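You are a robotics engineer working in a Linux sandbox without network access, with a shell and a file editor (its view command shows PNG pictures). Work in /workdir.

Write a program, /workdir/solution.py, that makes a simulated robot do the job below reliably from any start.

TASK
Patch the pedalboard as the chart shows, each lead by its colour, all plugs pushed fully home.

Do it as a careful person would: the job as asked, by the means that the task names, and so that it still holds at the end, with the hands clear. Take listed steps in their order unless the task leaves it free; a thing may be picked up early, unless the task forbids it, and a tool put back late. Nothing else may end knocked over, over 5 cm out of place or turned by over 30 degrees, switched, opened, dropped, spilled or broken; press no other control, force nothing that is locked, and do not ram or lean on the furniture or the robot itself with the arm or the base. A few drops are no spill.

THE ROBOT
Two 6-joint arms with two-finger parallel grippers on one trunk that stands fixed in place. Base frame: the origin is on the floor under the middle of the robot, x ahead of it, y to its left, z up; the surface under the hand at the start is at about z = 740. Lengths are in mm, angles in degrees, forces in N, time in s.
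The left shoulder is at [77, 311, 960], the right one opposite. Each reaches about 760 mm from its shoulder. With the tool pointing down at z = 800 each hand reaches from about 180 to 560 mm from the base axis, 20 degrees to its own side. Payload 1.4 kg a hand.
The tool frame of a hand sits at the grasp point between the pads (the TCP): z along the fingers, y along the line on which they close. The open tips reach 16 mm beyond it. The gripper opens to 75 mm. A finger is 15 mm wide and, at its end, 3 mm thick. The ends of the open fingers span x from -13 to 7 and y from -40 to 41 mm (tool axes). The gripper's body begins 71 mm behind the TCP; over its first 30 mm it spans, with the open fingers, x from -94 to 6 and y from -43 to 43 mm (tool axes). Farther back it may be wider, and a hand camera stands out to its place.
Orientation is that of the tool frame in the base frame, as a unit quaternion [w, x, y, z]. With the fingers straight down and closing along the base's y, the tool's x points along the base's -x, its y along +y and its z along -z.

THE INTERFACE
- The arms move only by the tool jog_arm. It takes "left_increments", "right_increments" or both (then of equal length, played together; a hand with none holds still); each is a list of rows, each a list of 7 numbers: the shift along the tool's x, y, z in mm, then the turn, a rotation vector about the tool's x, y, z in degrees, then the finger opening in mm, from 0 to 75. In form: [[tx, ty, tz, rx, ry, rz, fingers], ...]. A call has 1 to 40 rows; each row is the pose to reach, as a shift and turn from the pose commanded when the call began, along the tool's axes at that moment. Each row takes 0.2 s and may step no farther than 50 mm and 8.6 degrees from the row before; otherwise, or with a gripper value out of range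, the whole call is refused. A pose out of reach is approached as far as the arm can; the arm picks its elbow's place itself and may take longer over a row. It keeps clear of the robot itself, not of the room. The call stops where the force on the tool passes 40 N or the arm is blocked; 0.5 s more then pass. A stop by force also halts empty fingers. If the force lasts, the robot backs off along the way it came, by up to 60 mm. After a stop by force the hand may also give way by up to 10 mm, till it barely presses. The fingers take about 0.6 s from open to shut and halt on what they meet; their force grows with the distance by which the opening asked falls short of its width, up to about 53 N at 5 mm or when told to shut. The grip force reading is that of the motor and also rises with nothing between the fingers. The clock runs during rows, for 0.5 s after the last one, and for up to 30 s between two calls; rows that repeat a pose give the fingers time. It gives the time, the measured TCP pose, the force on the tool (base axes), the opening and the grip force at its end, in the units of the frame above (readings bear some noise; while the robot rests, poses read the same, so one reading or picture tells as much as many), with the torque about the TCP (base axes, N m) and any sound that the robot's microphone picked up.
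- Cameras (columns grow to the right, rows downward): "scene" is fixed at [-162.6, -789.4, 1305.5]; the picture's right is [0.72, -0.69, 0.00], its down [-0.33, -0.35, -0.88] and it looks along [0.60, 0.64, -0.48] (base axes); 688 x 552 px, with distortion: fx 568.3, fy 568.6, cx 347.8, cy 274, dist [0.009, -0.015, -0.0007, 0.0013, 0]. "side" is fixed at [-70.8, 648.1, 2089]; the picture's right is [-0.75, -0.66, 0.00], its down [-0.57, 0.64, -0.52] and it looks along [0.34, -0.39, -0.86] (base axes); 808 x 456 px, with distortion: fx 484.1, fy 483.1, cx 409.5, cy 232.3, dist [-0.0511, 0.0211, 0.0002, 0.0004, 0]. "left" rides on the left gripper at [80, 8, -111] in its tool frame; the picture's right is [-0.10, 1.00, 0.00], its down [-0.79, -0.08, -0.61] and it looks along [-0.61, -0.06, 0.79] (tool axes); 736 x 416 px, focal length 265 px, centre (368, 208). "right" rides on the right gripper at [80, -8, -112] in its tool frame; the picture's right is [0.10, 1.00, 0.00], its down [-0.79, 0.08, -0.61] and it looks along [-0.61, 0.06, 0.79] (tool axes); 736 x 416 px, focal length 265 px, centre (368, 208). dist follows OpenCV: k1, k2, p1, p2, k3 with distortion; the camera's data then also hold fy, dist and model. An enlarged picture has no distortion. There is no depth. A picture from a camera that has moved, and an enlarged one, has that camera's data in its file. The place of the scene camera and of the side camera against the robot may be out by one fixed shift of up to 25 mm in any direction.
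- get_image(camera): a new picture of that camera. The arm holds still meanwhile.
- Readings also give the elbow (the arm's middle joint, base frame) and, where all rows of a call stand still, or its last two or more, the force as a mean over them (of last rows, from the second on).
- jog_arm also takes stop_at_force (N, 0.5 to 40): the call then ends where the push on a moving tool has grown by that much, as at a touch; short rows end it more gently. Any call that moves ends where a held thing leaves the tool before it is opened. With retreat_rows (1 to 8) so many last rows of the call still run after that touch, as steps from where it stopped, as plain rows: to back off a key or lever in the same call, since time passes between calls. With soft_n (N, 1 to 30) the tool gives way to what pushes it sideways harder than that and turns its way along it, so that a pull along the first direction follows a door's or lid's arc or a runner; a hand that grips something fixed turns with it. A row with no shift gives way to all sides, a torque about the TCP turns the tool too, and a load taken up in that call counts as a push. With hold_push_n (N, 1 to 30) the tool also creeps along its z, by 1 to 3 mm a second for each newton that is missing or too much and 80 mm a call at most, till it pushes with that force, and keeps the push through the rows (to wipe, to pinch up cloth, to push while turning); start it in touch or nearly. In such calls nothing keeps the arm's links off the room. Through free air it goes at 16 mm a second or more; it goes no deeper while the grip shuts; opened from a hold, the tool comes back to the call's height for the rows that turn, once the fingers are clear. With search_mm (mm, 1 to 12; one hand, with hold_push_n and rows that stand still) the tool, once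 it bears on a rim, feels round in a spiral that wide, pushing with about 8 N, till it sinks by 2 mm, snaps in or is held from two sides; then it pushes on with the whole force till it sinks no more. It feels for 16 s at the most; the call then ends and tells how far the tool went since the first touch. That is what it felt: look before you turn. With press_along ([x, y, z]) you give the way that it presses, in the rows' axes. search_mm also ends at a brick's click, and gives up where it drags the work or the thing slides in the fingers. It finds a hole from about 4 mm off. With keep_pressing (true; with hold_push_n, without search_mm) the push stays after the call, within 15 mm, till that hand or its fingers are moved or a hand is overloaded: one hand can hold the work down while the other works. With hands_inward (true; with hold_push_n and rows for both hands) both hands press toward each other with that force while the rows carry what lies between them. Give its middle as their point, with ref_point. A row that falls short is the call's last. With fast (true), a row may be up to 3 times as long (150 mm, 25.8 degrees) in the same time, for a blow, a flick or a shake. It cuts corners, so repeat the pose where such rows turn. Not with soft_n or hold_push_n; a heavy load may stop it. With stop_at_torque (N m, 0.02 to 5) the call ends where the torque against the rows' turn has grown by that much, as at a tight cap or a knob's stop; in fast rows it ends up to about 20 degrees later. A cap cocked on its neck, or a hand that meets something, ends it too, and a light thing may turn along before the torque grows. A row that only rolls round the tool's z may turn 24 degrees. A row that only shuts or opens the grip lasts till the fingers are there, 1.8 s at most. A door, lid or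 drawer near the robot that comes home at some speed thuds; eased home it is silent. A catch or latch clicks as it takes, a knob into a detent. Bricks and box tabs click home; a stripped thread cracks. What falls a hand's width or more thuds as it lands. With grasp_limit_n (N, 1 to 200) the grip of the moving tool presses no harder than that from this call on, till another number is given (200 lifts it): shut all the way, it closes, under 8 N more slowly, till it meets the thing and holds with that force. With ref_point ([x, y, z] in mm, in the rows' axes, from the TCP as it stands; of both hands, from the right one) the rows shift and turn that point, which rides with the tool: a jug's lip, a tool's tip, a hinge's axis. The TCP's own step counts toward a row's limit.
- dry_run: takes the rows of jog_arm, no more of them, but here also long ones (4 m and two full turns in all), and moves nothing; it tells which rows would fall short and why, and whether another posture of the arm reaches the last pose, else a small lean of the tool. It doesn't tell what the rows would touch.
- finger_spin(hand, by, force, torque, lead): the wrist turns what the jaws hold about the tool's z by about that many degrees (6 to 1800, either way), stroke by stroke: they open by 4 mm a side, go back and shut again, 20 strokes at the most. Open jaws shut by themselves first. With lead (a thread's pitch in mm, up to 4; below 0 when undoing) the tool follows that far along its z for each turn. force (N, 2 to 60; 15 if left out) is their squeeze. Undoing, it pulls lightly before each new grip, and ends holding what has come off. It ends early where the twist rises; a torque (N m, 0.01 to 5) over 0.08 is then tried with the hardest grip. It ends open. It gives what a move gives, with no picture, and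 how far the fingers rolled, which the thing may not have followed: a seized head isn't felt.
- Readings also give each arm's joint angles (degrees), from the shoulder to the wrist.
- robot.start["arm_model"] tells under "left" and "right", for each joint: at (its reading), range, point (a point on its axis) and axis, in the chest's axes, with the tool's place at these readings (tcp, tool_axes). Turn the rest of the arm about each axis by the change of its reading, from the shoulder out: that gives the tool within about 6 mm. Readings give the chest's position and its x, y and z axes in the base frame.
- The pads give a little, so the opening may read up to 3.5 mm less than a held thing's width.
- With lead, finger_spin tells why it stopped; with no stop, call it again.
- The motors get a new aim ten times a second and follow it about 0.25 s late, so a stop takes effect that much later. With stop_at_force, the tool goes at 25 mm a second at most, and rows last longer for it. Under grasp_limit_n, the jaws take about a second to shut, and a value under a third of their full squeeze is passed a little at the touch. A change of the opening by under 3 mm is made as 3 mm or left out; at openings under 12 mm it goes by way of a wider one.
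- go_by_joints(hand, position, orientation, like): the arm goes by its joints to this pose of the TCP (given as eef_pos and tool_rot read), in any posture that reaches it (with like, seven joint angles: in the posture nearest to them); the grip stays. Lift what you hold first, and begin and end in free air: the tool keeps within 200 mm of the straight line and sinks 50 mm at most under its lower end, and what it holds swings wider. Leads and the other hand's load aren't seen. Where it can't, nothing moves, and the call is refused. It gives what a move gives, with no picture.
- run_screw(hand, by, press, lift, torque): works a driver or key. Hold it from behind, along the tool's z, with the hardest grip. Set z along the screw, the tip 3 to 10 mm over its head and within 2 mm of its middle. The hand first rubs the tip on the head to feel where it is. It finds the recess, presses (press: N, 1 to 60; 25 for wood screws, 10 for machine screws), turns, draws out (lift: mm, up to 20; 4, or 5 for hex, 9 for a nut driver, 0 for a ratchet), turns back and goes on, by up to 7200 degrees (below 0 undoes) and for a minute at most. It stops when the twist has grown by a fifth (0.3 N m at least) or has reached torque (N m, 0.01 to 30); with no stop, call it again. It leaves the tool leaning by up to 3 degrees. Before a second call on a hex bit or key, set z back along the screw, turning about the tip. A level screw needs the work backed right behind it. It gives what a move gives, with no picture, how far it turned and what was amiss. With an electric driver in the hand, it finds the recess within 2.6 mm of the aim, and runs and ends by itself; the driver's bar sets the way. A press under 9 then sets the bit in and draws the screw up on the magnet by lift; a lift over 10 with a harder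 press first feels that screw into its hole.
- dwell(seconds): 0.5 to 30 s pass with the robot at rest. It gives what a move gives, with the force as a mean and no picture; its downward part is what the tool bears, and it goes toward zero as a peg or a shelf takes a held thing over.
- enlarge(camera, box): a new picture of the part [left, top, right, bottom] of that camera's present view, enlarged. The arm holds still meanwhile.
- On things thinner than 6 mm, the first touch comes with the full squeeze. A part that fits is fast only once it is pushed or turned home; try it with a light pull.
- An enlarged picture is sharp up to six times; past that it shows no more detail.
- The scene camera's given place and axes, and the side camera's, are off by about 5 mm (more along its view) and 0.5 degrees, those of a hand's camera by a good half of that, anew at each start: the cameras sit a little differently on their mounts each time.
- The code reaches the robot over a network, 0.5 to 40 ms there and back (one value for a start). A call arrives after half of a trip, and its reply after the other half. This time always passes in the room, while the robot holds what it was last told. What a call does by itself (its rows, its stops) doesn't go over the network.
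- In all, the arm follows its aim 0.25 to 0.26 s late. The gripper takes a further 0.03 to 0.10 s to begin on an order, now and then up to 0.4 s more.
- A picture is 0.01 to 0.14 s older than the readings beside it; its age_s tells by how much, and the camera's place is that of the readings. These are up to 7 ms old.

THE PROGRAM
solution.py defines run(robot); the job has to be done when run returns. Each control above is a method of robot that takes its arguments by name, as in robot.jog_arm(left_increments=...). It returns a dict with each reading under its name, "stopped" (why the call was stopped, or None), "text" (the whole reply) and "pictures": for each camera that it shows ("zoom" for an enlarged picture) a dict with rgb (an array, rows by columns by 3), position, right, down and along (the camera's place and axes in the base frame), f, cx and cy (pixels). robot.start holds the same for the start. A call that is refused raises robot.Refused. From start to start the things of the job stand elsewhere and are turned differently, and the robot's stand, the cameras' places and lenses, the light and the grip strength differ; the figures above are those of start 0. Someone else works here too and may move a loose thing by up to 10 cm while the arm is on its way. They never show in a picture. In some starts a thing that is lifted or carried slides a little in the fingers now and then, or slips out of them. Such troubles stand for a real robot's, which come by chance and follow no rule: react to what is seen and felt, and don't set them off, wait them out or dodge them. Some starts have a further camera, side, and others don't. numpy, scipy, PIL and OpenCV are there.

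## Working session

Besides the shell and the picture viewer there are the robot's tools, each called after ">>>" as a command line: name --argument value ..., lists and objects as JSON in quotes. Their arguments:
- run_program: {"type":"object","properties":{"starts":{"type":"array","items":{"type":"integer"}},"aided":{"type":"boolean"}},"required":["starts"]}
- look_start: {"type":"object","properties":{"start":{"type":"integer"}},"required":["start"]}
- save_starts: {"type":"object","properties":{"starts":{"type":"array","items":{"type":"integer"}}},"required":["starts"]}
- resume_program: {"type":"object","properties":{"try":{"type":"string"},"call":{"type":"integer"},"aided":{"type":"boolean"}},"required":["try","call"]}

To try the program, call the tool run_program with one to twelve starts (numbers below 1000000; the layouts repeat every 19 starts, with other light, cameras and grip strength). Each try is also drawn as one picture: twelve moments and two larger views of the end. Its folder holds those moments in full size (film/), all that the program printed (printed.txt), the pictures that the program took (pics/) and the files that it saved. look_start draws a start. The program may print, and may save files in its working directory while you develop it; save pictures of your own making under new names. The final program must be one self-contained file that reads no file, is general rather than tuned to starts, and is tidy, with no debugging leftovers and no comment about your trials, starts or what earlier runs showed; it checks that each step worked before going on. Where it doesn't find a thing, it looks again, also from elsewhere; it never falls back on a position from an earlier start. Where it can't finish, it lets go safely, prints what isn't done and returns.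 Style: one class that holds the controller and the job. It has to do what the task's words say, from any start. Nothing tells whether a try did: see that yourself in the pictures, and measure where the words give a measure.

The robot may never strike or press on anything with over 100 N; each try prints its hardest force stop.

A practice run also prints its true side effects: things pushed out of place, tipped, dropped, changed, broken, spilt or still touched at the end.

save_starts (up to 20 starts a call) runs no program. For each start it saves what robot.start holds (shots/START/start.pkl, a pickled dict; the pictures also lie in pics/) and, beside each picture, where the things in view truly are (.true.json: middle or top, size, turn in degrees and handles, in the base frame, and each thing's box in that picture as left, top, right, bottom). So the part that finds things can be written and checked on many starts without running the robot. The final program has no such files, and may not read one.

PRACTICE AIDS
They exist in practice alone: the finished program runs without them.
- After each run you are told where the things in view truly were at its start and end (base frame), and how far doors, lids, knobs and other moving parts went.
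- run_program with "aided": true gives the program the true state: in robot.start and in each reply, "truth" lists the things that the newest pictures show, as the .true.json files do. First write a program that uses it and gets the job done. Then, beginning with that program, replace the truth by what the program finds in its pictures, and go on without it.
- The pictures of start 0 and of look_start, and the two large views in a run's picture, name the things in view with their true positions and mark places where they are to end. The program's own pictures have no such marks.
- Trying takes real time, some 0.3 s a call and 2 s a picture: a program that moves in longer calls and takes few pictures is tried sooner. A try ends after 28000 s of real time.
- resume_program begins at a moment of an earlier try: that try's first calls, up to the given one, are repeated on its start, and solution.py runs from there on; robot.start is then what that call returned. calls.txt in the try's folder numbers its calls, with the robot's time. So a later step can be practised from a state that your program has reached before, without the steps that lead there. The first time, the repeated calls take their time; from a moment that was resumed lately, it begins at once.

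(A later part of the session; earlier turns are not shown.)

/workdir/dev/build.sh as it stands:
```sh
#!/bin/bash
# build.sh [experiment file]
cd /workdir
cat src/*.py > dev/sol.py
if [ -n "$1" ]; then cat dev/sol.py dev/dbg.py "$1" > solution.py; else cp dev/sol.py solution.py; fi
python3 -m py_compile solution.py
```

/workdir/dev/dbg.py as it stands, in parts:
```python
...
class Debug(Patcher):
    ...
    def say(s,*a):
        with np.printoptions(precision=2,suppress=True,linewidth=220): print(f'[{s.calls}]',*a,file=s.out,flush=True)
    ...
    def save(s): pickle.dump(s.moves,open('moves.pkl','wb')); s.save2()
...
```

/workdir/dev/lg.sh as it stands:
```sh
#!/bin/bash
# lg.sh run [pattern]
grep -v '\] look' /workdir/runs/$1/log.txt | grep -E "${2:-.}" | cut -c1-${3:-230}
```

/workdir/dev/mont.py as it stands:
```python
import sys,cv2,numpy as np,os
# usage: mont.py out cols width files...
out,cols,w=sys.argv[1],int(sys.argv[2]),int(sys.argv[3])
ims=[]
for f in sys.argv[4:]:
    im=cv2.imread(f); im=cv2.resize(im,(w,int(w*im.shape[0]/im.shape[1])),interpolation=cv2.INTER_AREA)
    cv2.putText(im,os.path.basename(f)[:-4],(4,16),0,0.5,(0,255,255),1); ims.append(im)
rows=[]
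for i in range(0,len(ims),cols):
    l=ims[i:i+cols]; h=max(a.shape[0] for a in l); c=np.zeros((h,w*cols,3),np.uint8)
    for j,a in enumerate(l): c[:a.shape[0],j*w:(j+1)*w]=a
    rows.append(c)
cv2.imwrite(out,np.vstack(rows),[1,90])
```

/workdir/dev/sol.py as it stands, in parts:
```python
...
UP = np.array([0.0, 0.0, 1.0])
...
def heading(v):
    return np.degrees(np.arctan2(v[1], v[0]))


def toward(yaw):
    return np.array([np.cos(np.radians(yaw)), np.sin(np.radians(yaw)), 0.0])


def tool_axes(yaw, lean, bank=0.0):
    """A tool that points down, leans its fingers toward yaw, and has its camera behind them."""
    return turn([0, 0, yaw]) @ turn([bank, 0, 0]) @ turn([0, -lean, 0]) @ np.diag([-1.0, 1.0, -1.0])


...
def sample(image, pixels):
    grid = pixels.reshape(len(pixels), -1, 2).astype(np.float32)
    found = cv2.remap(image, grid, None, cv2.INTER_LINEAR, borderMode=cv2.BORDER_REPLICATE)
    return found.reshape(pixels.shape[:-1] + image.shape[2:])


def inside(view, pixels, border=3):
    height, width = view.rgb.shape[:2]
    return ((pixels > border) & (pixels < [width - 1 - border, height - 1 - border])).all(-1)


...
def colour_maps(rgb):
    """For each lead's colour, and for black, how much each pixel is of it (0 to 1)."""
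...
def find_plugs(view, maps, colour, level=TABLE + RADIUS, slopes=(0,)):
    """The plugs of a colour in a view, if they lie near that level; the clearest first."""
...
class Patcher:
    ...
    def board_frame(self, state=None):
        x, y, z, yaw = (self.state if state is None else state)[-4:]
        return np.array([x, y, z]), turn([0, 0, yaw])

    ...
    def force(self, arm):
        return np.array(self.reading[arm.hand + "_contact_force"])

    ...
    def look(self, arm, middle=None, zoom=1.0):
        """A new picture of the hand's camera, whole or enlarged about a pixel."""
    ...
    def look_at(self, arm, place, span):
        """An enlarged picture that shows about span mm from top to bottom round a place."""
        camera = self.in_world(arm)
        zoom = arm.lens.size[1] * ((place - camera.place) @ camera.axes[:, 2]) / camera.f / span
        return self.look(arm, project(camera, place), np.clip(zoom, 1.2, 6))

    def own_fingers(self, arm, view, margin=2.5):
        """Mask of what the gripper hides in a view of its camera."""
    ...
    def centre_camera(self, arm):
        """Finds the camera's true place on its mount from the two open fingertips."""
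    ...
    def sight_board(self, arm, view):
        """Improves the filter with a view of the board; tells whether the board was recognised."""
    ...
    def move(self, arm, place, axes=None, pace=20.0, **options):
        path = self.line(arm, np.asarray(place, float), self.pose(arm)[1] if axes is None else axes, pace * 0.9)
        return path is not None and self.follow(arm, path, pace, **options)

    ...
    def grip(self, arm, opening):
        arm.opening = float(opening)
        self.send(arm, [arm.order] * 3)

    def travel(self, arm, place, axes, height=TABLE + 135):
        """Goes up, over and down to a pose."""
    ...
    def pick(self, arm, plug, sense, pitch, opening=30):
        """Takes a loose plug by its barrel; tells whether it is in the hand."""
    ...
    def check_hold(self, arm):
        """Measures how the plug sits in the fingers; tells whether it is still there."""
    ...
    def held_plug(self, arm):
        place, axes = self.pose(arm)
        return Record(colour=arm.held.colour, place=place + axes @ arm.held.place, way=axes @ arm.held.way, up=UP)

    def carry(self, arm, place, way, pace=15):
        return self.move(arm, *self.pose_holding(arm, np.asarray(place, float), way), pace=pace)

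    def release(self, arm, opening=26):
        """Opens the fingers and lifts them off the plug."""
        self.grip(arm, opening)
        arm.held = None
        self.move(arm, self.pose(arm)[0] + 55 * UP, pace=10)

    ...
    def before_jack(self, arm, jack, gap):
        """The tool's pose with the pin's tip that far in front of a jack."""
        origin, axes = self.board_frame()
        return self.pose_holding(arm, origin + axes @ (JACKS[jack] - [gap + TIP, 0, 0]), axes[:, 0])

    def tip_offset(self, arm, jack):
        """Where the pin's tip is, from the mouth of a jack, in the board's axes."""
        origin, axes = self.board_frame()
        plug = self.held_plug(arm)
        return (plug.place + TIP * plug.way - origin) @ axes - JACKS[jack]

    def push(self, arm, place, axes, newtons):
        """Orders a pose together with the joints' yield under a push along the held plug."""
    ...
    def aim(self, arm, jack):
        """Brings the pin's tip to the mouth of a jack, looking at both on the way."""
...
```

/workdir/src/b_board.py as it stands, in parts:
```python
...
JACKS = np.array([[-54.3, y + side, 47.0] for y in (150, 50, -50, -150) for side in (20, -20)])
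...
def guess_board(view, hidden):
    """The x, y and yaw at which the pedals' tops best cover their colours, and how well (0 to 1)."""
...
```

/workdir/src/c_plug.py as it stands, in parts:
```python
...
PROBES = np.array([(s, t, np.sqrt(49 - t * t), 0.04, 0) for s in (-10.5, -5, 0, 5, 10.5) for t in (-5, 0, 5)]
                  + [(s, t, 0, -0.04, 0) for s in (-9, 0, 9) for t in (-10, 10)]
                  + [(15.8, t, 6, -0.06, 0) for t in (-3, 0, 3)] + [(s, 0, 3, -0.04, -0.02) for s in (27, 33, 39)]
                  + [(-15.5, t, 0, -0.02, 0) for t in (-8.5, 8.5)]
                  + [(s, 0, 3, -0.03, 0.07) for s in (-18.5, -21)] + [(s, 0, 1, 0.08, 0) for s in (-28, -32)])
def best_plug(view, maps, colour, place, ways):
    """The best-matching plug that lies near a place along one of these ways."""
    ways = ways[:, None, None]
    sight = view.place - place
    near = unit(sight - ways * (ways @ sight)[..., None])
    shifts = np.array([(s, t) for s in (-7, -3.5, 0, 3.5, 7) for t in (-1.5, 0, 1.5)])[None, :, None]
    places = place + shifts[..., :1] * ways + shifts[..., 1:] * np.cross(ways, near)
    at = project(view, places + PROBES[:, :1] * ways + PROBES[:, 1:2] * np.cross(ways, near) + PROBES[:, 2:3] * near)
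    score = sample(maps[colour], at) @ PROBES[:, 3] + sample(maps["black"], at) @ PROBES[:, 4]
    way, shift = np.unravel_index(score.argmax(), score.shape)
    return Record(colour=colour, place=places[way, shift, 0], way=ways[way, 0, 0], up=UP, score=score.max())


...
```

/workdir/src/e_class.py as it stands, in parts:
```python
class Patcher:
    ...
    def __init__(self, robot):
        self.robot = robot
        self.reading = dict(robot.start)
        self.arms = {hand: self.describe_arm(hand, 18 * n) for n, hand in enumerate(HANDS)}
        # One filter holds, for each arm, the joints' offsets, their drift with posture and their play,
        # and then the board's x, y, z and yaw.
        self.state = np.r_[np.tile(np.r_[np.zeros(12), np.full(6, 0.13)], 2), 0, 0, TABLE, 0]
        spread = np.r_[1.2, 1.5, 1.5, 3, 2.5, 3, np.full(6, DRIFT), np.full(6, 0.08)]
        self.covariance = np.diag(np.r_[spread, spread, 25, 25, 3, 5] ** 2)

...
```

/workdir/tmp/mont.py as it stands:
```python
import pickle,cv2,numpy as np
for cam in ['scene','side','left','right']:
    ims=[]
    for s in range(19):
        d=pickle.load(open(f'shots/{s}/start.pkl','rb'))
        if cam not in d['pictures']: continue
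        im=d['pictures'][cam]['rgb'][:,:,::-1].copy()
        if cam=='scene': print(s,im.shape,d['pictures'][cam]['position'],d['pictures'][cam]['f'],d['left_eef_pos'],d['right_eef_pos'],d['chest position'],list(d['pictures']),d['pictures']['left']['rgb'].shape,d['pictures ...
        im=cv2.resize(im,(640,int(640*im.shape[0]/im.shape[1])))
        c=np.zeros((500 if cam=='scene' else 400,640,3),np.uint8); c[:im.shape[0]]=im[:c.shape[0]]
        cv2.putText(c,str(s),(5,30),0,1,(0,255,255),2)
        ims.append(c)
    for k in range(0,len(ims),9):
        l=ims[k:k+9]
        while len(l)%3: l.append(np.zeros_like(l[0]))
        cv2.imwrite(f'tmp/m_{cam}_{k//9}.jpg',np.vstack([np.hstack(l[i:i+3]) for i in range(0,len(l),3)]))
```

View /workdir/tmp/a.jpg

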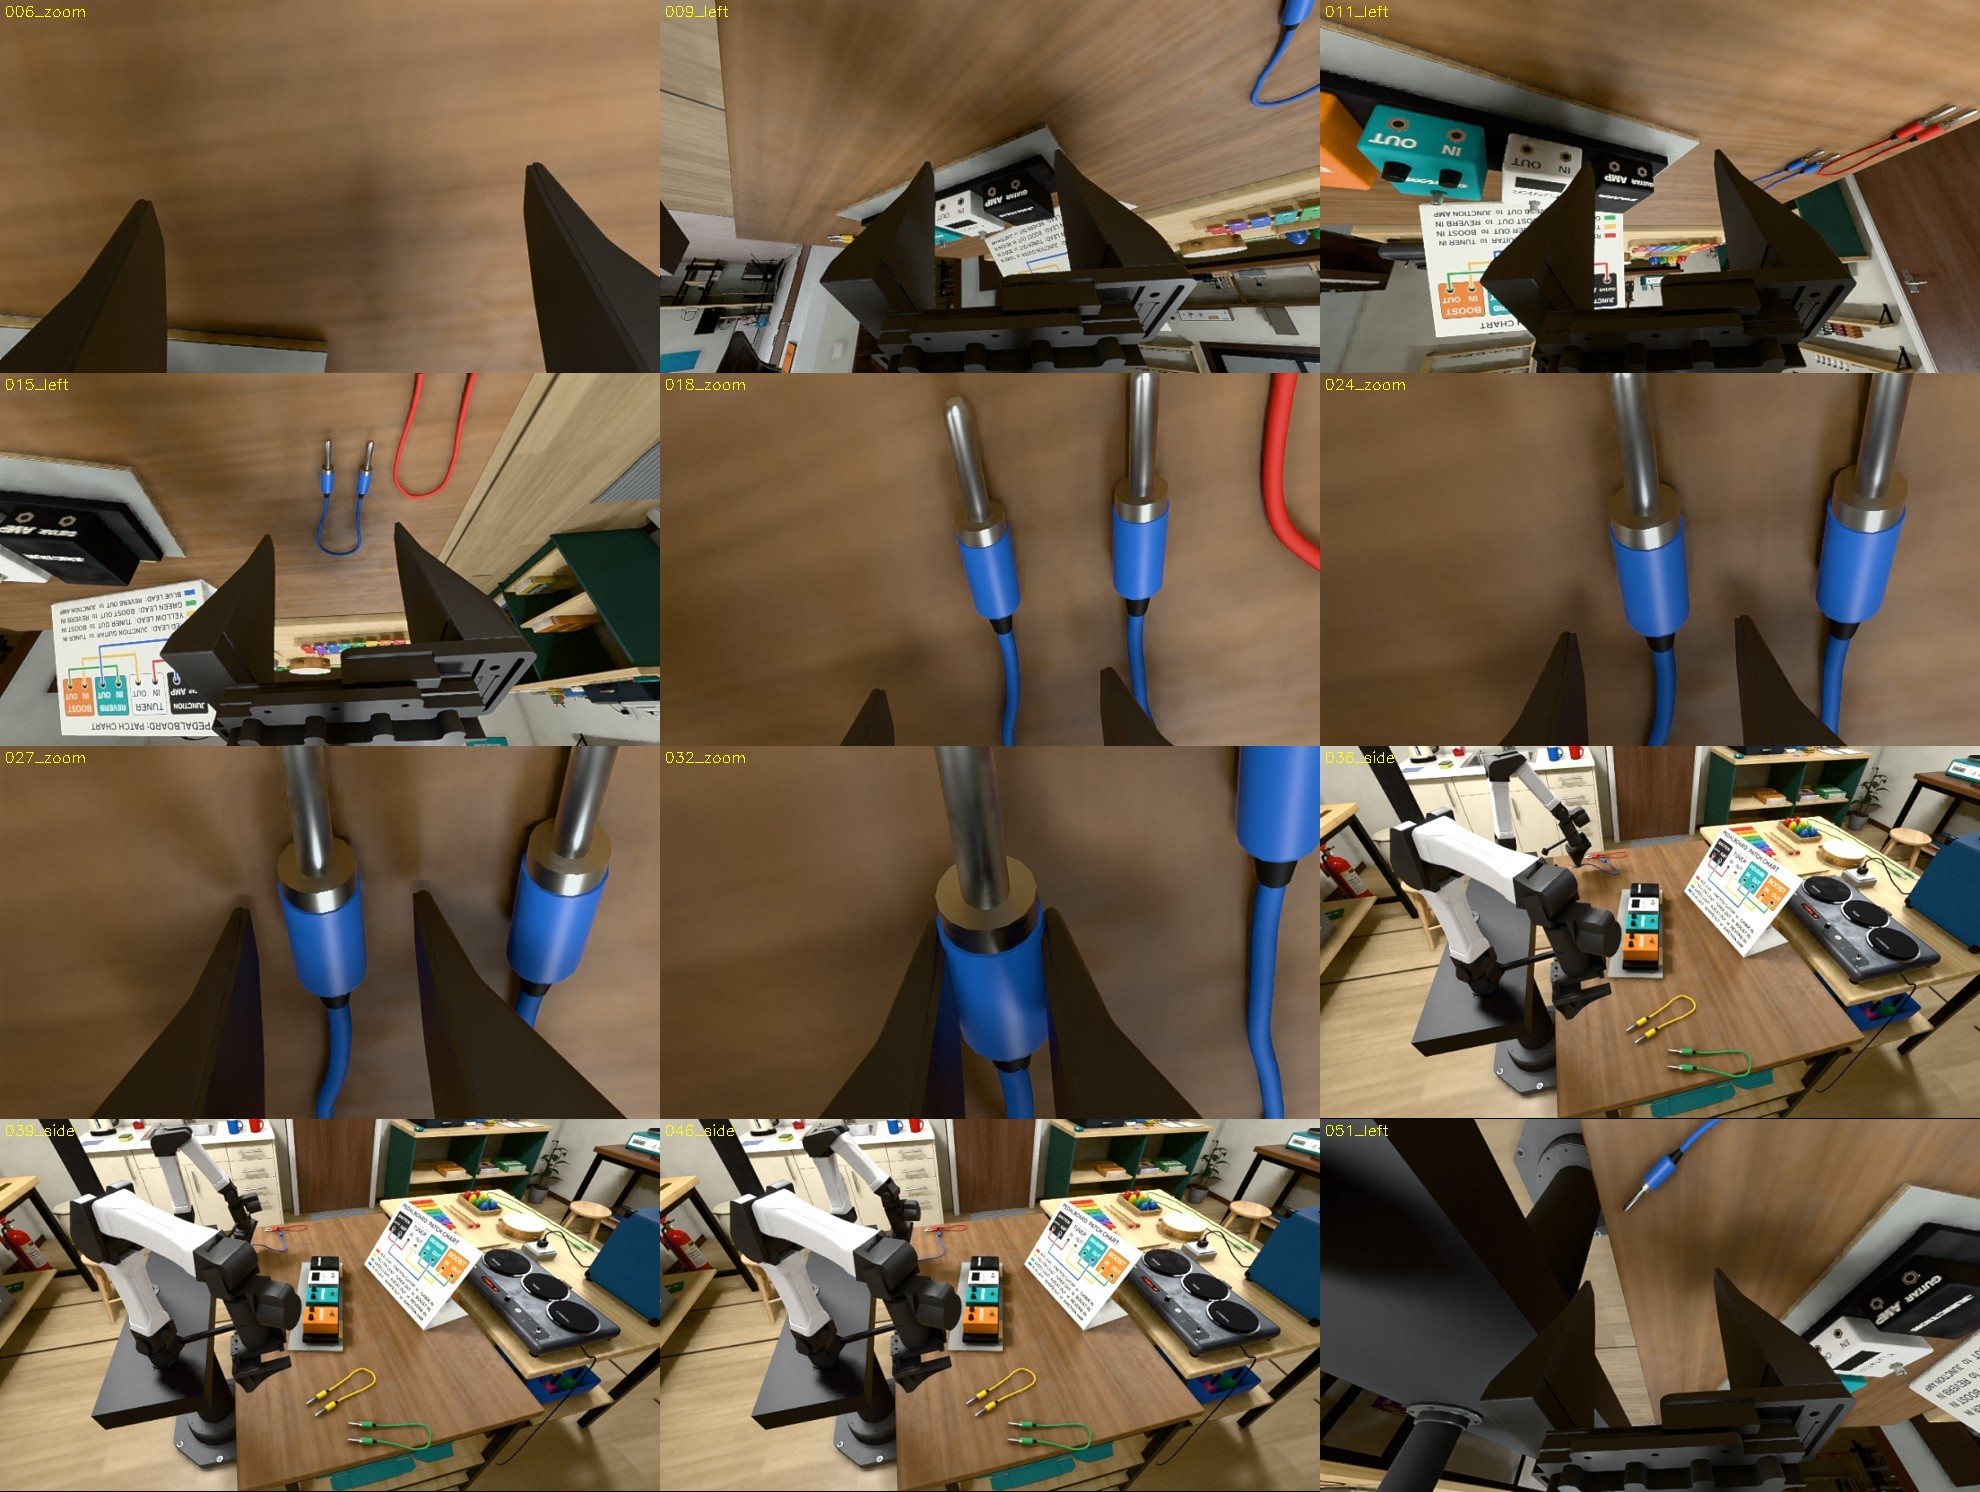

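```bash
cd /workdir && cat > tmp/exp.py <<'E'
def run(robot):
    d=Debug(robot)
    try: job(d,robot)
    finally: d.save()
def job(d,robot):
    L,R=d.arms['left'],d.arms['right']
    def film(tag,col):
        d.robot.get_image(camera='scene')
        d.say(tag,[(t['centre'],(t.get('yaw')-90)%360,t.get('tilt')) for t in d.truth if t['name']==col+' patch plug'])
    d.travel(R,[280,-480,980],tool_axes(0,5))
    d.travel(L,[420,100,950],tool_axes(0,15))
    v=d.look(L); g,sc=guess_board(v,d.own_fingers(L,v)); d.say('guess',g,sc)
    d.state[-4:]=[g[0],g[1],740,g[2]]; d.sight_board(L,v)
    d.travel(L,[330,250,880],tool_axes(0,5)); d.centre_camera(L)
    for p,yaw,lean in[([380,250,875],-40,25),([380,100,875],20,30)]:
        d.travel(L,p,tool_axes(yaw,lean)); d.sight_board(L,d.look(L))
    d.say(d.state[:6],d.state[-4:])
    def survey(col,p,yaw,lean):
        d.grip(L,75); d.travel(L,p,tool_axes(yaw,lean)); v=d.look(L); f=find_plugs(v,colour_maps(v.rgb),col)
        d.say('found',[(x.place,round(heading(x.way)),round(x.score,2)) for x in f]); return f
    f=survey('blue',[480,440,890],0,20)
    p=max(f,key=lambda p:p.place[1])
    if not d.pick(L,p,-1,20): return
    d.carry(L,d.held_plug(L).place+35*UP,p.way)
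    d.say(d.carry(L,[p.place[0]-30,p.place[1]-10,900],p.way)); film('c0','blue')
    d.say(d.carry(L,[430,440,1020],toward(190))); film('c0','blue')
    d.say(d.carry(L,[350,400,1095],toward(215))); film('c1','blue')
    d.say(d.carry(L,[320,380,1095],toward(270))); film('c2','blue')
    T=np.array([320,420,0]); u=toward(265)
    for dist,z in((70,1050),(140,1000),(200,930),(240,850),(250,790),(220,760),(200,749)):
        d.say(d.carry(L,T+dist*u+z*UP,toward(262))); film(f'lay{z}','blue')
    d.release(L); film('laid','blue')
    f=survey('blue',[330,280,890],0,0)
    p=min(f,key=lambda p:p.place[1])
    if not d.pick(L,p,1,30): return
    d.carry(L,d.held_plug(L).place+40*UP,p.way); d.check_hold(L)
    o,B=d.board_frame(); jack=5
    d.carry(L,o+B@(JACKS[jack]+[-120,40,0]),toward(-45)); film('c3','blue')
    d.carry(L,o+B@(JACKS[jack]+[-100,0,0]),B[:,0]); film('c4','blue')
    if not d.aim(L,jack): return
    def st(tag): d.say(tag,d.tip_offset(L,jack),d.held_plug(L).way@B,'F',d.force(L),L.order-L.q,[l for l in d.reading['text'].split('\n') if 'sound' in l or 'click' in l])
    st('aimed'); d.look_at(L,o+B@JACKS[jack],50)
    for gap in(-2,-6,-12,-20,-28):
        d.move(L,*d.before_jack(L,jack,gap),pace=4); st(gap)
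        if d.tip_offset(L,jack)[0]<-gap-6: break
    for n in (4,8,12,16,20,24,28):
        x=d.tip_offset(L,jack)[0]
        d.push(L,*d.before_jack(L,jack,-min(x+3,29)),n); st(f'push{n}')
    d.look_at(L,o+B@JACKS[jack],60); d.check_hold(L); film('pushed','blue')
    d.push(L,*d.before_jack(L,jack,-d.tip_offset(L,jack)[0]),0.01); st('relax')
    d.release(L); d.look(L); d.look_at(L,o+B@JACKS[jack],80); film('done','blue')
E
dev/build.sh tmp/exp.py
```

```text
(no output)
```

>>> run_program --starts '[14]' --aided true

```text
start 14: the program ran to its end; ended at 19 s after 13 calls; force stops 0; side effects: none; picture: runs/011_start14/film.png
truly, at the start (base frame, mm): red pedal lead middle [547.0, 594.0, 743.0]; red patch plug middle [437.0, 606.0, 747.0], turned -85.0 degrees; red patch plug middle [440.0, 564.0, 747.0], turned -85.0 degrees; yellow pedal lead middle [653.0, -281.0, 743.0]; yellow patch plug middle [544.0, -305.0, 747.0], turned -67.0 degrees; yellow patch plug middle [561.0, -343.0, 747.0], turned -67.0 degrees; green pedal lead middle [492.0, -426.0, 743.0]; green patch plug middle [394.0, -479.0, 747.0], turned -50.0 degrees; green patch plug middle [421.0, -512.0, 747.0], turned -51.0 degrees; blue pedal lead middle [536.0, 495.0, 743.0]; blue patch plug middle [425.0, 500.0, 747.0], turned -81.0 degrees; blue patch plug middle [431.0, 458.0, 747.0], turned -81.0 degrees; pedalboard middle [517.0, 47.0, 789.0], turned -88.0 degrees; patching work board middle [502.0, 47.0, 751.0], turned -88.0 degrees
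truly, at the end (base frame, mm): red pedal lead middle [547.0, 594.0, 743.0]; red patch plug middle [437.0, 606.0, 747.0], turned -85.0 degrees; red patch plug middle [440.0, 564.0, 747.0], turned -85.0 degrees; yellow pedal lead middle [653.0, -281.0, 743.0]; yellow patch plug middle [544.0, -305.0, 747.0], turned -67.0 degrees; yellow patch plug middle [561.0, -343.0, 747.0], turned -67.0 degrees; green pedal lead middle [492.0, -426.0, 743.0]; green patch plug middle [394.0, -479.0, 747.0], turned -50.0 degrees; green patch plug middle [421.0, -512.0, 747.0], turned -51.0 degrees; blue pedal lead middle [536.0, 495.0, 743.0]; blue patch plug middle [425.0, 500.0, 747.0], turned -81.0 degrees; blue patch plug middle [431.0, 458.0, 747.0], turned -81.0 degrees; guitar pickup leaflet middle [399.0, 402.0, 558.0], turned -90.0 degrees; speaker change leaflet middle [604.0, 402.0, 558.0], turned -90.0 degrees; pedalboard middle [517.0, 47.0, 789.0], turned -88.0 degrees; patching work board middle [502.0, 47.0, 751.0], turned -88.0 degrees
```

```bash
cd /workdir && dev/lg.sh 011_start14; python3 dev/mont.py tmp/a.jpg 2 736 $(ls runs/011_start14/pics/*.png | grep -v 000_ | tail -4)
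```

```text
[3] guess [520  40   0] 0.66837236409386
[3] board step=[ 0.65  2.19 -1.22  0.23 -0.44 -3.71] agree=374 sought=401 sd=[0.09 0.24 0.06 0.18 0.16 0.3 ]
[5] centre shift=[-0.67 -1.74 -1.32] miss=0.89
[7] board step=[-0.04 -0.1   0.01  1.    2.28  1.24] agree=206 sought=222 sd=[0.16 0.25 0.12 0.34 0.26 0.41]
[9] board step=[-0.04  0.03 -0.3  -1.09  1.79 -1.94] agree=308 sought=341 sd=[0.08 0.18 0.1  0.24 0.15 0.2 ]
[9] [ 0.19  0.05  0.54  1.49 -0.44  0.35] [506.14  43.61 738.34   1.37]
[12] found [(array([436.93, 458.89, 746.84]), -8, np.float64(0.66))]
[13] no way start=[474.92 439.28 891.15] stop=[439.67 458.5  875.  ]
```

View /workdir/tmp/a.jpg

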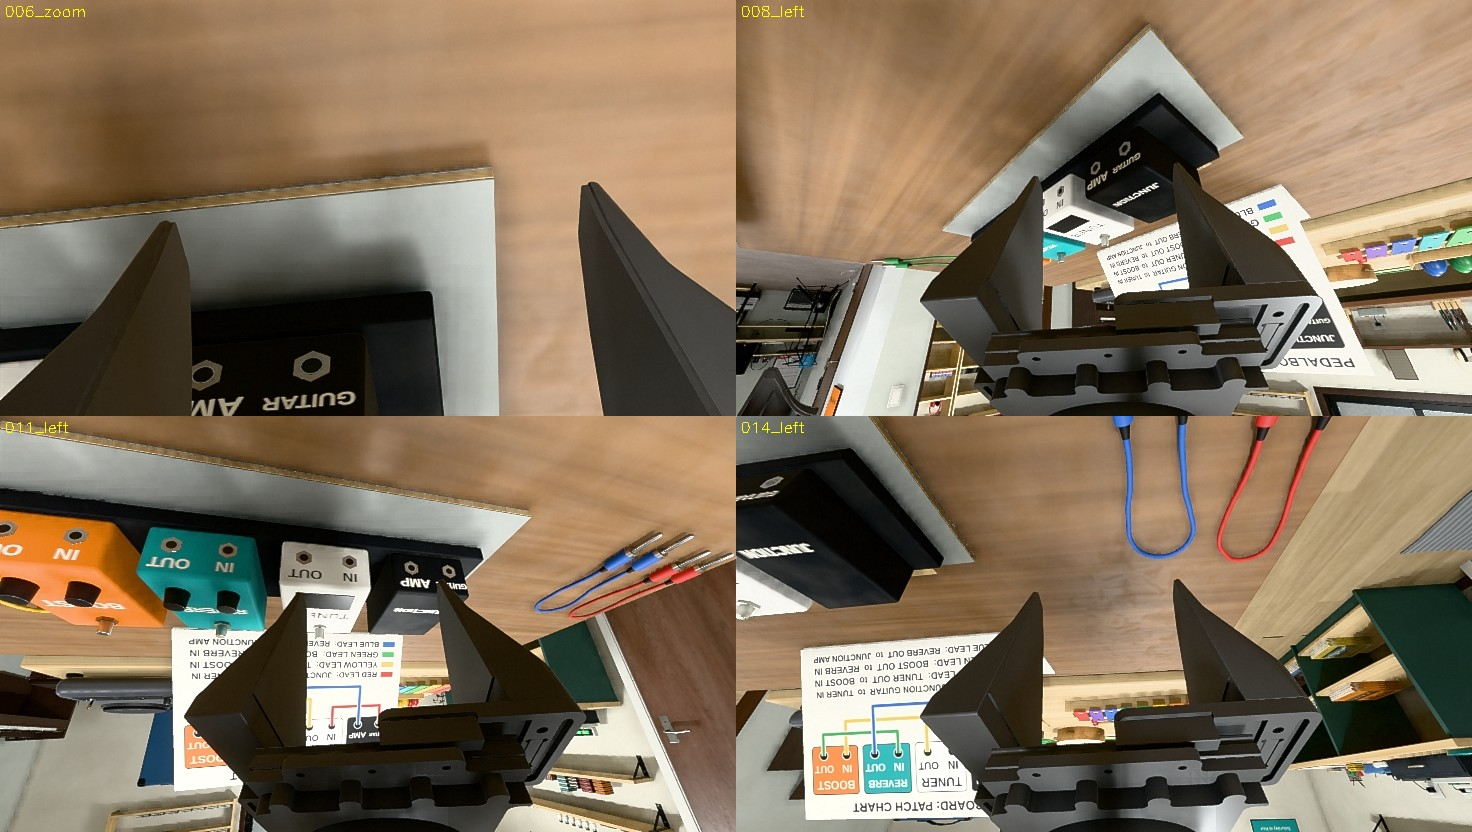

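```bash
cd /workdir && python3 - <<'E'
s=open('src/c_plug.py').read()
s=s.replace('''sample(maps["black"], at) @ PROBES[:, 4]
''','''sample(maps["black"], at) @ PROBES[:, 4]
    score -= 0.1 * (~inside(view, at[..., np.abs(PROBES[:, 0]) < 25, :], 0)).sum(-1)
''')
open('src/c_plug.py','w').write(s)
s=open('src/e_class.py').read()
s=s.replace("25, 25, 3, 5]","25, 25, 1, 5]")
open('src/e_class.py','w').write(s)
s=open('tmp/exp.py').read()
s=s.replace("f=survey('blue',[480,440,890],0,20)","c=np.mean([t['centre'] for t in d.truth if t['name']=='blue patch plug'],0); f=survey('blue',[c[0]-30,c[1],890],0,15)")
open('tmp/exp.py','w').write(s)
E
dev/build.sh tmp/exp.py
```

```text
(no output)
```

>>> run_program --starts '[14]' --aided true

```text
start 14: the program ran to its end; ended at 122 s after 111 calls; force stops 0; side effects: none; picture: runs/012_start14/film.png
truly, at the start (base frame, mm): red pedal lead middle [547.0, 594.0, 743.0]; red patch plug middle [437.0, 606.0, 747.0], turned -85.0 degrees; red patch plug middle [440.0, 564.0, 747.0], turned -85.0 degrees; yellow pedal lead middle [653.0, -281.0, 743.0]; yellow patch plug middle [544.0, -305.0, 747.0], turned -67.0 degrees; yellow patch plug middle [561.0, -343.0, 747.0], turned -67.0 degrees; green pedal lead middle [492.0, -426.0, 743.0]; green patch plug middle [394.0, -479.0, 747.0], turned -50.0 degrees; green patch plug middle [421.0, -512.0, 747.0], turned -51.0 degrees; blue pedal lead middle [536.0, 495.0, 743.0]; blue patch plug middle [425.0, 500.0, 747.0], turned -81.0 degrees; blue patch plug middle [431.0, 458.0, 747.0], turned -81.0 degrees; pedalboard middle [517.0, 47.0, 789.0], turned -88.0 degrees; patching work board middle [502.0, 47.0, 751.0], turned -88.0 degrees
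truly, at the end (base frame, mm): red pedal lead middle [547.0, 594.0, 743.0]; red patch plug middle [437.0, 606.0, 747.0], turned -85.0 degrees; red patch plug middle [440.0, 564.0, 747.0], turned -85.0 degrees; yellow pedal lead middle [653.0, -281.0, 743.0]; yellow patch plug middle [544.0, -305.0, 747.0], turned -67.0 degrees; yellow patch plug middle [561.0, -343.0, 747.0], turned -67.0 degrees; green pedal lead middle [492.0, -426.0, 743.0]; green patch plug middle [394.0, -479.0, 747.0], turned -50.0 degrees; green patch plug middle [421.0, -512.0, 747.0], turned -51.0 degrees; blue pedal lead middle [366.0, -20.0, 757.0]; blue patch plug middle [507.0, -35.0, 787.0], turned 99.0 degrees; blue patch plug middle [338.0, 126.0, 747.0], turned -176.0 degrees; pedalboard middle [553.0, 44.0, 789.0], turned -80.0 degrees; patching work board middle [539.0, 41.0, 751.0], turned -80.0 degrees; patch chart middle [848.0, 85.0, 873.0], turned -88.0 degrees
```

```bash
cd /workdir && dev/lg.sh 012_start14 | tail -n +7; python3 dev/mont.py tmp/a.jpg 4 500 $(ls runs/012_start14/pics/*.png | grep -v 000_ | grep scene)
```

```text
[12] found [(array([431.63, 457.38, 747.  ]), -168, np.float64(0.88)), (array([425.42, 499.15, 747.  ]), -176, np.float64(0.84))]
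[15] examine place=[427.78 500.69 748.45] yaw=-172.43 slope=0.1 score=0.89 share=0.95 sd=[0.98 0.07 1.05 0.35 0.69]
[19] settle tries=3 miss=[-0.87 -0.34  0.01] spin=[-0.14  0.3  -0.16]
[20] examine place=[427.07 499.65 750.3 ] yaw=-172.29 slope=0.62 score=0.8 share=0.93 sd=[0.7  0.06 0.61 0.27 0.46]
[23] settle tries=2 miss=[-0.22 -0.23  0.42] spin=[-0.11  0.47 -0.11]
[24] examine place=[427.09 498.13 748.57] yaw=-172.41 slope=0.62 score=0.78 share=0.88 sd=[0.76 0.06 0.53 0.28 0.43]
[26] settle tries=2 miss=[-0.16 -0.14 -0.19] spin=[ 0.02  0.22 -0.04]
[27] picked w=13.0 F=[1.1 1.  0.2] place=[ 2.27 -0.   11.05] way=[ 0.94  0.   -0.35]
[29] True
[30] c0 [([393.0, 492.0, 900.0], 185.0, 89), ([426.0, 451.0, 748.0], 223.0, 81)]
[31] True
[32] c0 [([426.0, 442.0, 1017.0], 190.0, 90), ([484.0, 431.0, 770.0], 294.0, 33)]
[33] True
[34] c1 [([347.0, 396.0, 1098.0], 215.0, 89), ([426.0, 454.0, 797.0], 15.0, 3)]
[34] False
[35] c2 [([346.0, 396.0, 1098.0], 215.0, 90), ([423.0, 450.0, 797.0], 14.0, 4)]
[35] False
[36] lay1050 [([346.0, 396.0, 1098.0], 215.0, 90), ([423.0, 448.0, 796.0], 14.0, 4)]
[37] True
[38] lay1000 [([311.0, 274.0, 998.0], 262.0, 90), ([387.0, 422.0, 771.0], 15.0, 31)]
[39] True
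[40] lay930 [([310.0, 214.0, 928.0], 263.0, 90), ([401.0, 402.0, 749.0], 51.0, 79)]
[41] True
[42] lay850 [([306.0, 175.0, 849.0], 263.0, 90), ([400.0, 400.0, 747.0], 31.0, 90)]
[43] True
[44] lay790 [([306.0, 168.0, 787.0], 264.0, 89), ([404.0, 396.0, 747.0], 29.0, 90)]
[45] True
[46] lay760 [([307.0, 198.0, 759.0], 263.0, 90), ([412.0, 391.0, 747.0], 11.0, 90)]
[47] True
[48] lay749 [([310.0, 215.0, 748.0], 263.0, 90), ([415.0, 389.0, 747.0], 4.0, 90)]
[51] laid [([317.0, 216.0, 747.0], 293.0, 90), ([415.0, 389.0, 747.0], 4.0, 90)]
[54] found [(array([300.32, 227.64, 747.  ]), -72, np.float64(0.89)), (array([391.5 , 386.62, 747.  ]), 8, np.float64(0.88))]
[57] examine place=[302.31 231.92 749.43] yaw=-68.02 slope=0.77 score=0.87 share=0.77 sd=[0.32 0.93 0.84 0.35 0.64]
[58] settle tries=0 miss=[ 0.89 -0.53 -0.42] spin=[-0.08 -0.52 -0.2 ]
[59] examine place=[301.67 230.54 749.53] yaw=-68.04 slope=0.67 score=0.85 share=0.79 sd=[0.29 0.82 0.54 0.27 0.43]
[63] settle tries=3 miss=[0.82 0.34 0.08] spin=[ 0.12  0.01 -0.15]
[64] examine place=[301.82 229.47 748.89] yaw=-68.1 slope=0.67 score=0.77 share=0.77 sd=[0.33 0.93 0.44 0.27 0.4 ]
[66] settle tries=2 miss=[1.19 0.   0.6 ] spin=[ 0.03 -0.05 -0.09]
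[67] picked w=13.0 F=[-2.2  1.1  3.6] place=[-2.37  0.   13.57] way=[-0.87 -0.    0.5 ]
[69] hold place=[-5.8  -0.21 18.74] way=[-0.88 -0.01  0.48] pitch=28.79 share=0.65 sd=[0.69 0.07 0.99 0.3  0.47]
[71] c3 [([350.0, 8.0, 785.0], 315.0, 87), ([365.0, 254.0, 747.0], 45.0, 90)]
[73] c4 [([377.0, -25.0, 786.0], 1.0, 88), ([331.0, 141.0, 747.0], 50.0, 90)]
[75] settle tries=1 miss=[ 1.08 -0.58 -0.51] spin=[-0.3  -0.3   0.45]
[76] board step=[ 0.35  0.46 -0.26 -2.24  1.31 -4.4 ] agree=210 sought=259 sd=[0.06 0.2  0.11 0.36 0.23 0.16]
[77] hold place=[-6.07 -0.26 19.15] way=[-0.88 -0.01  0.48] pitch=28.64 share=0.73 sd=[0.56 0.07 0.82 0.29 0.43]
[77] aim gap=28 off=[-30.9    1.89  -3.69]
[79] settle tries=1 miss=[ 0.61 -0.45 -0.64] spin=[-0.13 -0.26  0.24]
[80] board step=[ 0.22  0.18 -0.01 -0.07  1.63 -0.5 ] agree=94 sought=171 sd=[0.06 0.14 0.11 0.25 0.15 0.12]
[81] hold place=[-6.58 -0.35 19.94] way=[-0.88 -0.01  0.48] pitch=28.49 share=0.76 sd=[0.49 0.07 0.72 0.27 0.41]
[81] aim gap=12 off=[-11.85   1.77  -0.15]
[83] settle tries=1 miss=[ 0.09  0.53 -0.07] spin=[0.05 0.03 0.14]
[84] board step=[-0.16 -0.09  0.02  0.22 -0.69  0.11] agree=39 sought=94 sd=[0.08 0.14 0.14 0.34 0.14 0.16]
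[85] hold place=[-6.7  -0.38 20.16] way=[-0.88 -0.01  0.48] pitch=28.44 share=0.71 sd=[0.48 0.07 0.71 0.28 0.42]
[85] aim gap=3 off=[-2.89 -0.59 -0.03]
[90] settle tries=5 miss=[ 0.25  0.24 -0.22] spin=[0.09 0.05 0.05]
[90] aimed [-2.75 -0.24  0.22] [ 1. -0.  0.] F [-1.9  2.9  0.4] [-0.19  0.31 -0.11 -0.8  -0.   -0.34] []
[92] -2 [ 2.29 -1.98  0.27] [ 1. -0. -0.] F [-6.   5.6  0.5] [-0.46  1.31 -0.89  0.77 -0.66 -0.59] []
[93] -6 [ 3.8   0.06 -0.19] [ 1.  0. -0.] F [-6.8  6.4  0.4] [-0.6   1.57 -1.36  0.78  0.58 -0.82] []
[94] -12 [11.    0.15  0.39] [ 1.  0. -0.] F [-6.9  6.6  0.9] [-0.61  1.45 -0.98  0.3  -0.58 -0.92] []
[95] -20 [11.69  0.45 -0.23] [ 1.   -0.01 -0.02] F [-10.5   7.4   1.9] [-0.92  1.84 -1.15 -1.66 -0.12 -0.72] []
[96] push4 [14.45  0.01  1.05] [1. 0. 0.] F [ 3.3 -6.   0.1] [-0.34 -1.69  0.35 -4.06  3.3   0.61] []
[97] push8 [21.11  2.18 -0.  ] [1.   0.   0.01] F [-14.3   5.5   0.2] [-2.23  0.89 -2.55 -5.88  5.12 -0.33] []
[98] push12 [25.19  2.86 -0.01] [1. 0. 0.] F [-20.    8.1   1.8] [ -3.55   0.57  -3.05 -10.35   7.44  -0.62] []
[99] push16 [37.16  4.37  0.61] [1.   0.02 0.02] F [-21.2   5.9  -1. ] [ -3.88  -0.02  -3.65 -13.67   9.88  -0.59] []
[100] stop text=stopped in row 4 (left hand): the arm was blocked; the commanded pose is now the measured one
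[100] push20 [34.67  2.12  0.1 ] [1.   0.01 0.01] F [ 0.6 -1.1  0.7] [0. 0. 0. 0. 0. 0.] []
[101] stop text=stopped in row 15 (left hand): the arm was blocked; the commanded pose is now the measured one
[101] push24 [71.83 -6.15 21.11] [0.99 0.07 0.15] F [ 0.6 -2.7 -4.1] [0. 0. 0. 0. 0. 0.] []
[102] stop text=stopped in row 15 (left hand): the arm was blocked; the commanded pose is now the measured one
[102] push28 [80.76 -7.1  21.5 ] [0.98 0.09 0.19] F [ 0.5 -2.3 -4.4] [0. 0. 0. 0. 0. 0.] []
[104] hold place=[-3.09 -0.38 14.9 ] way=[-0.86 -0.02  0.51] pitch=30.9 share=0.36 sd=[0.7  0.08 1.04 0.4  0.57]
[105] pushed [([507.0, -35.0, 789.0], 9.0, 88), ([338.0, 126.0, 747.0], 94.0, 90)]
[106] relax [ 79.26 -10.02   1.28] [1.   0.03 0.  ] F [-9.7  3.3 -0.1] [-1.15  1.92 -1.73  2.17  0.81 -3.71] []
[111] done [([507.0, -35.0, 787.0], 9.0, 90), ([338.0, 126.0, 747.0], 94.0, 90)]
```

View /workdir/tmp/a.jpg

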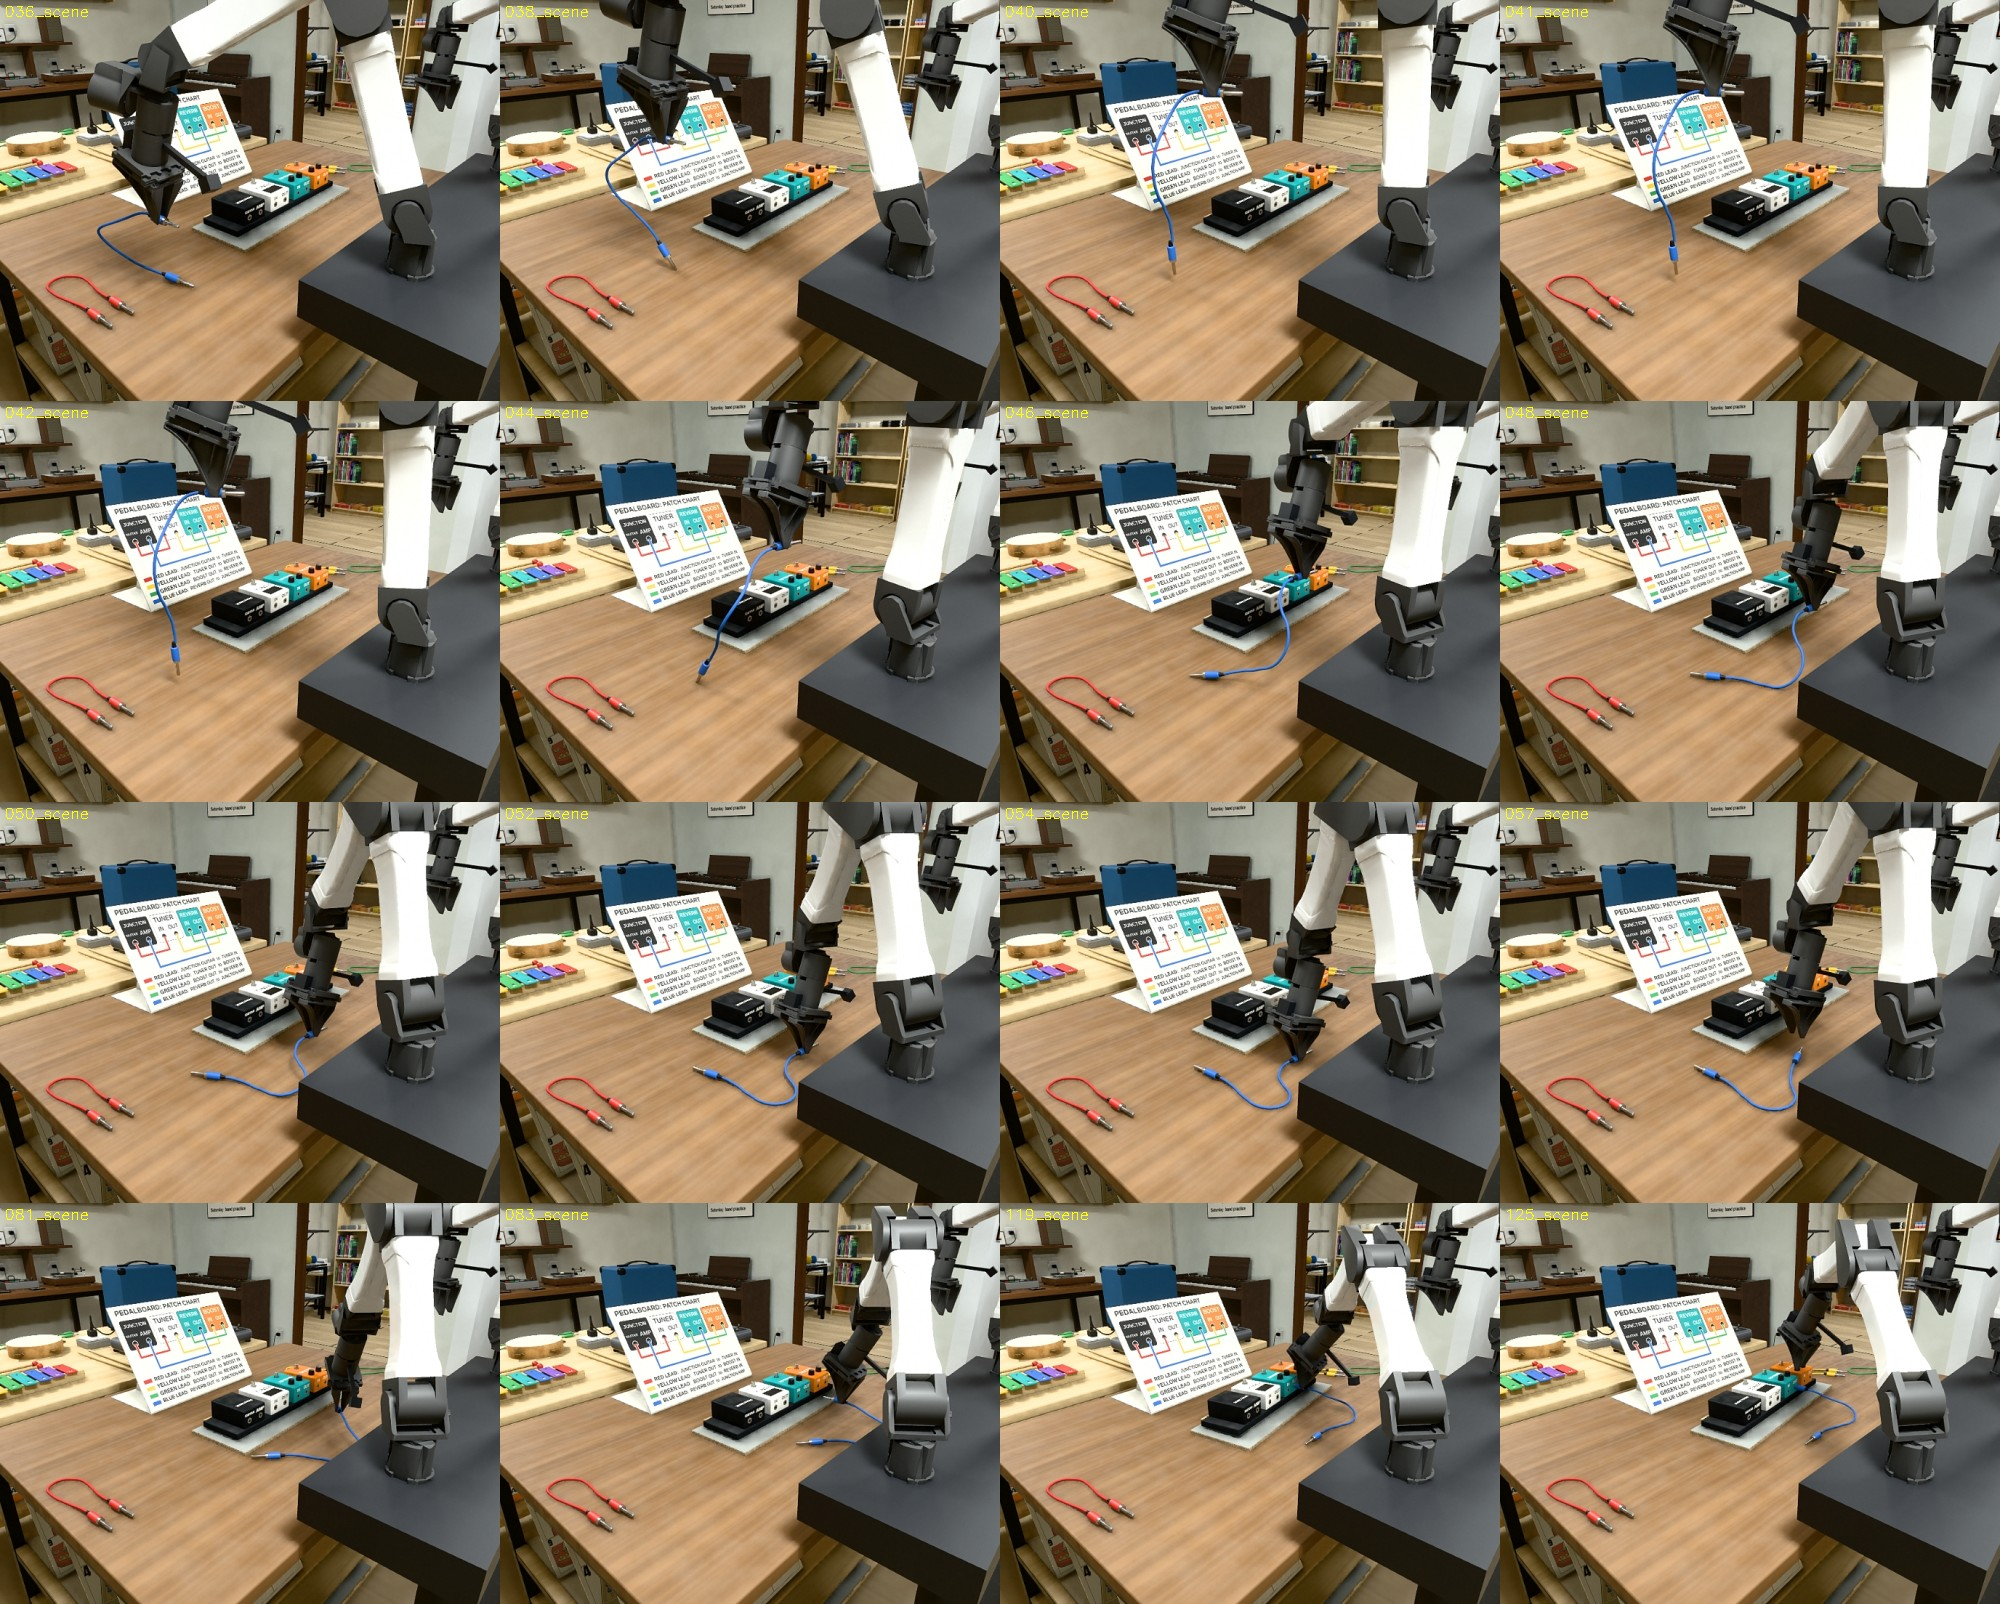

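```bash
cd /workdir && ls runs/012_start14/pics | grep png | tail -16 | tr '\n' ' '; sed -n 95,128p runs/012_start14/calls.txt | cut -c1-150; python3 dev/mont.py tmp/a.jpg 3 660 $(ls runs/012_start14/pics/*.png | grep -v 000_ | grep -v scene | tail -15)
```

```text
078_zoom.png 081_scene.png 083_scene.png 086_left.png 087_zoom.png 090_zoom.png 091_zoom.png 095_zoom.png 096_zoom.png 102_zoom.png 117_zoom.png 118_zoom.png 119_scene.png 123_left.png 124_zoom.png 125_scene.png 95 100.5 s jog_arm
96 101.8 s jog_arm
97 103.2 s jog_arm
98 104.5 s jog_arm
99 105.8 s jog_arm
100 107.7 s jog_arm
101 111.7 s jog_arm
102 115.8 s jog_arm
103 115.8 s enlarge
104 115.8 s enlarge
105 116.0 s get_image
106 117.3 s jog_arm
107 118.7 s jog_arm
108 121.4 s jog_arm
109 121.5 s get_image
110 121.5 s enlarge
111 121.5 s get_image
```

View /workdir/tmp/a.jpg

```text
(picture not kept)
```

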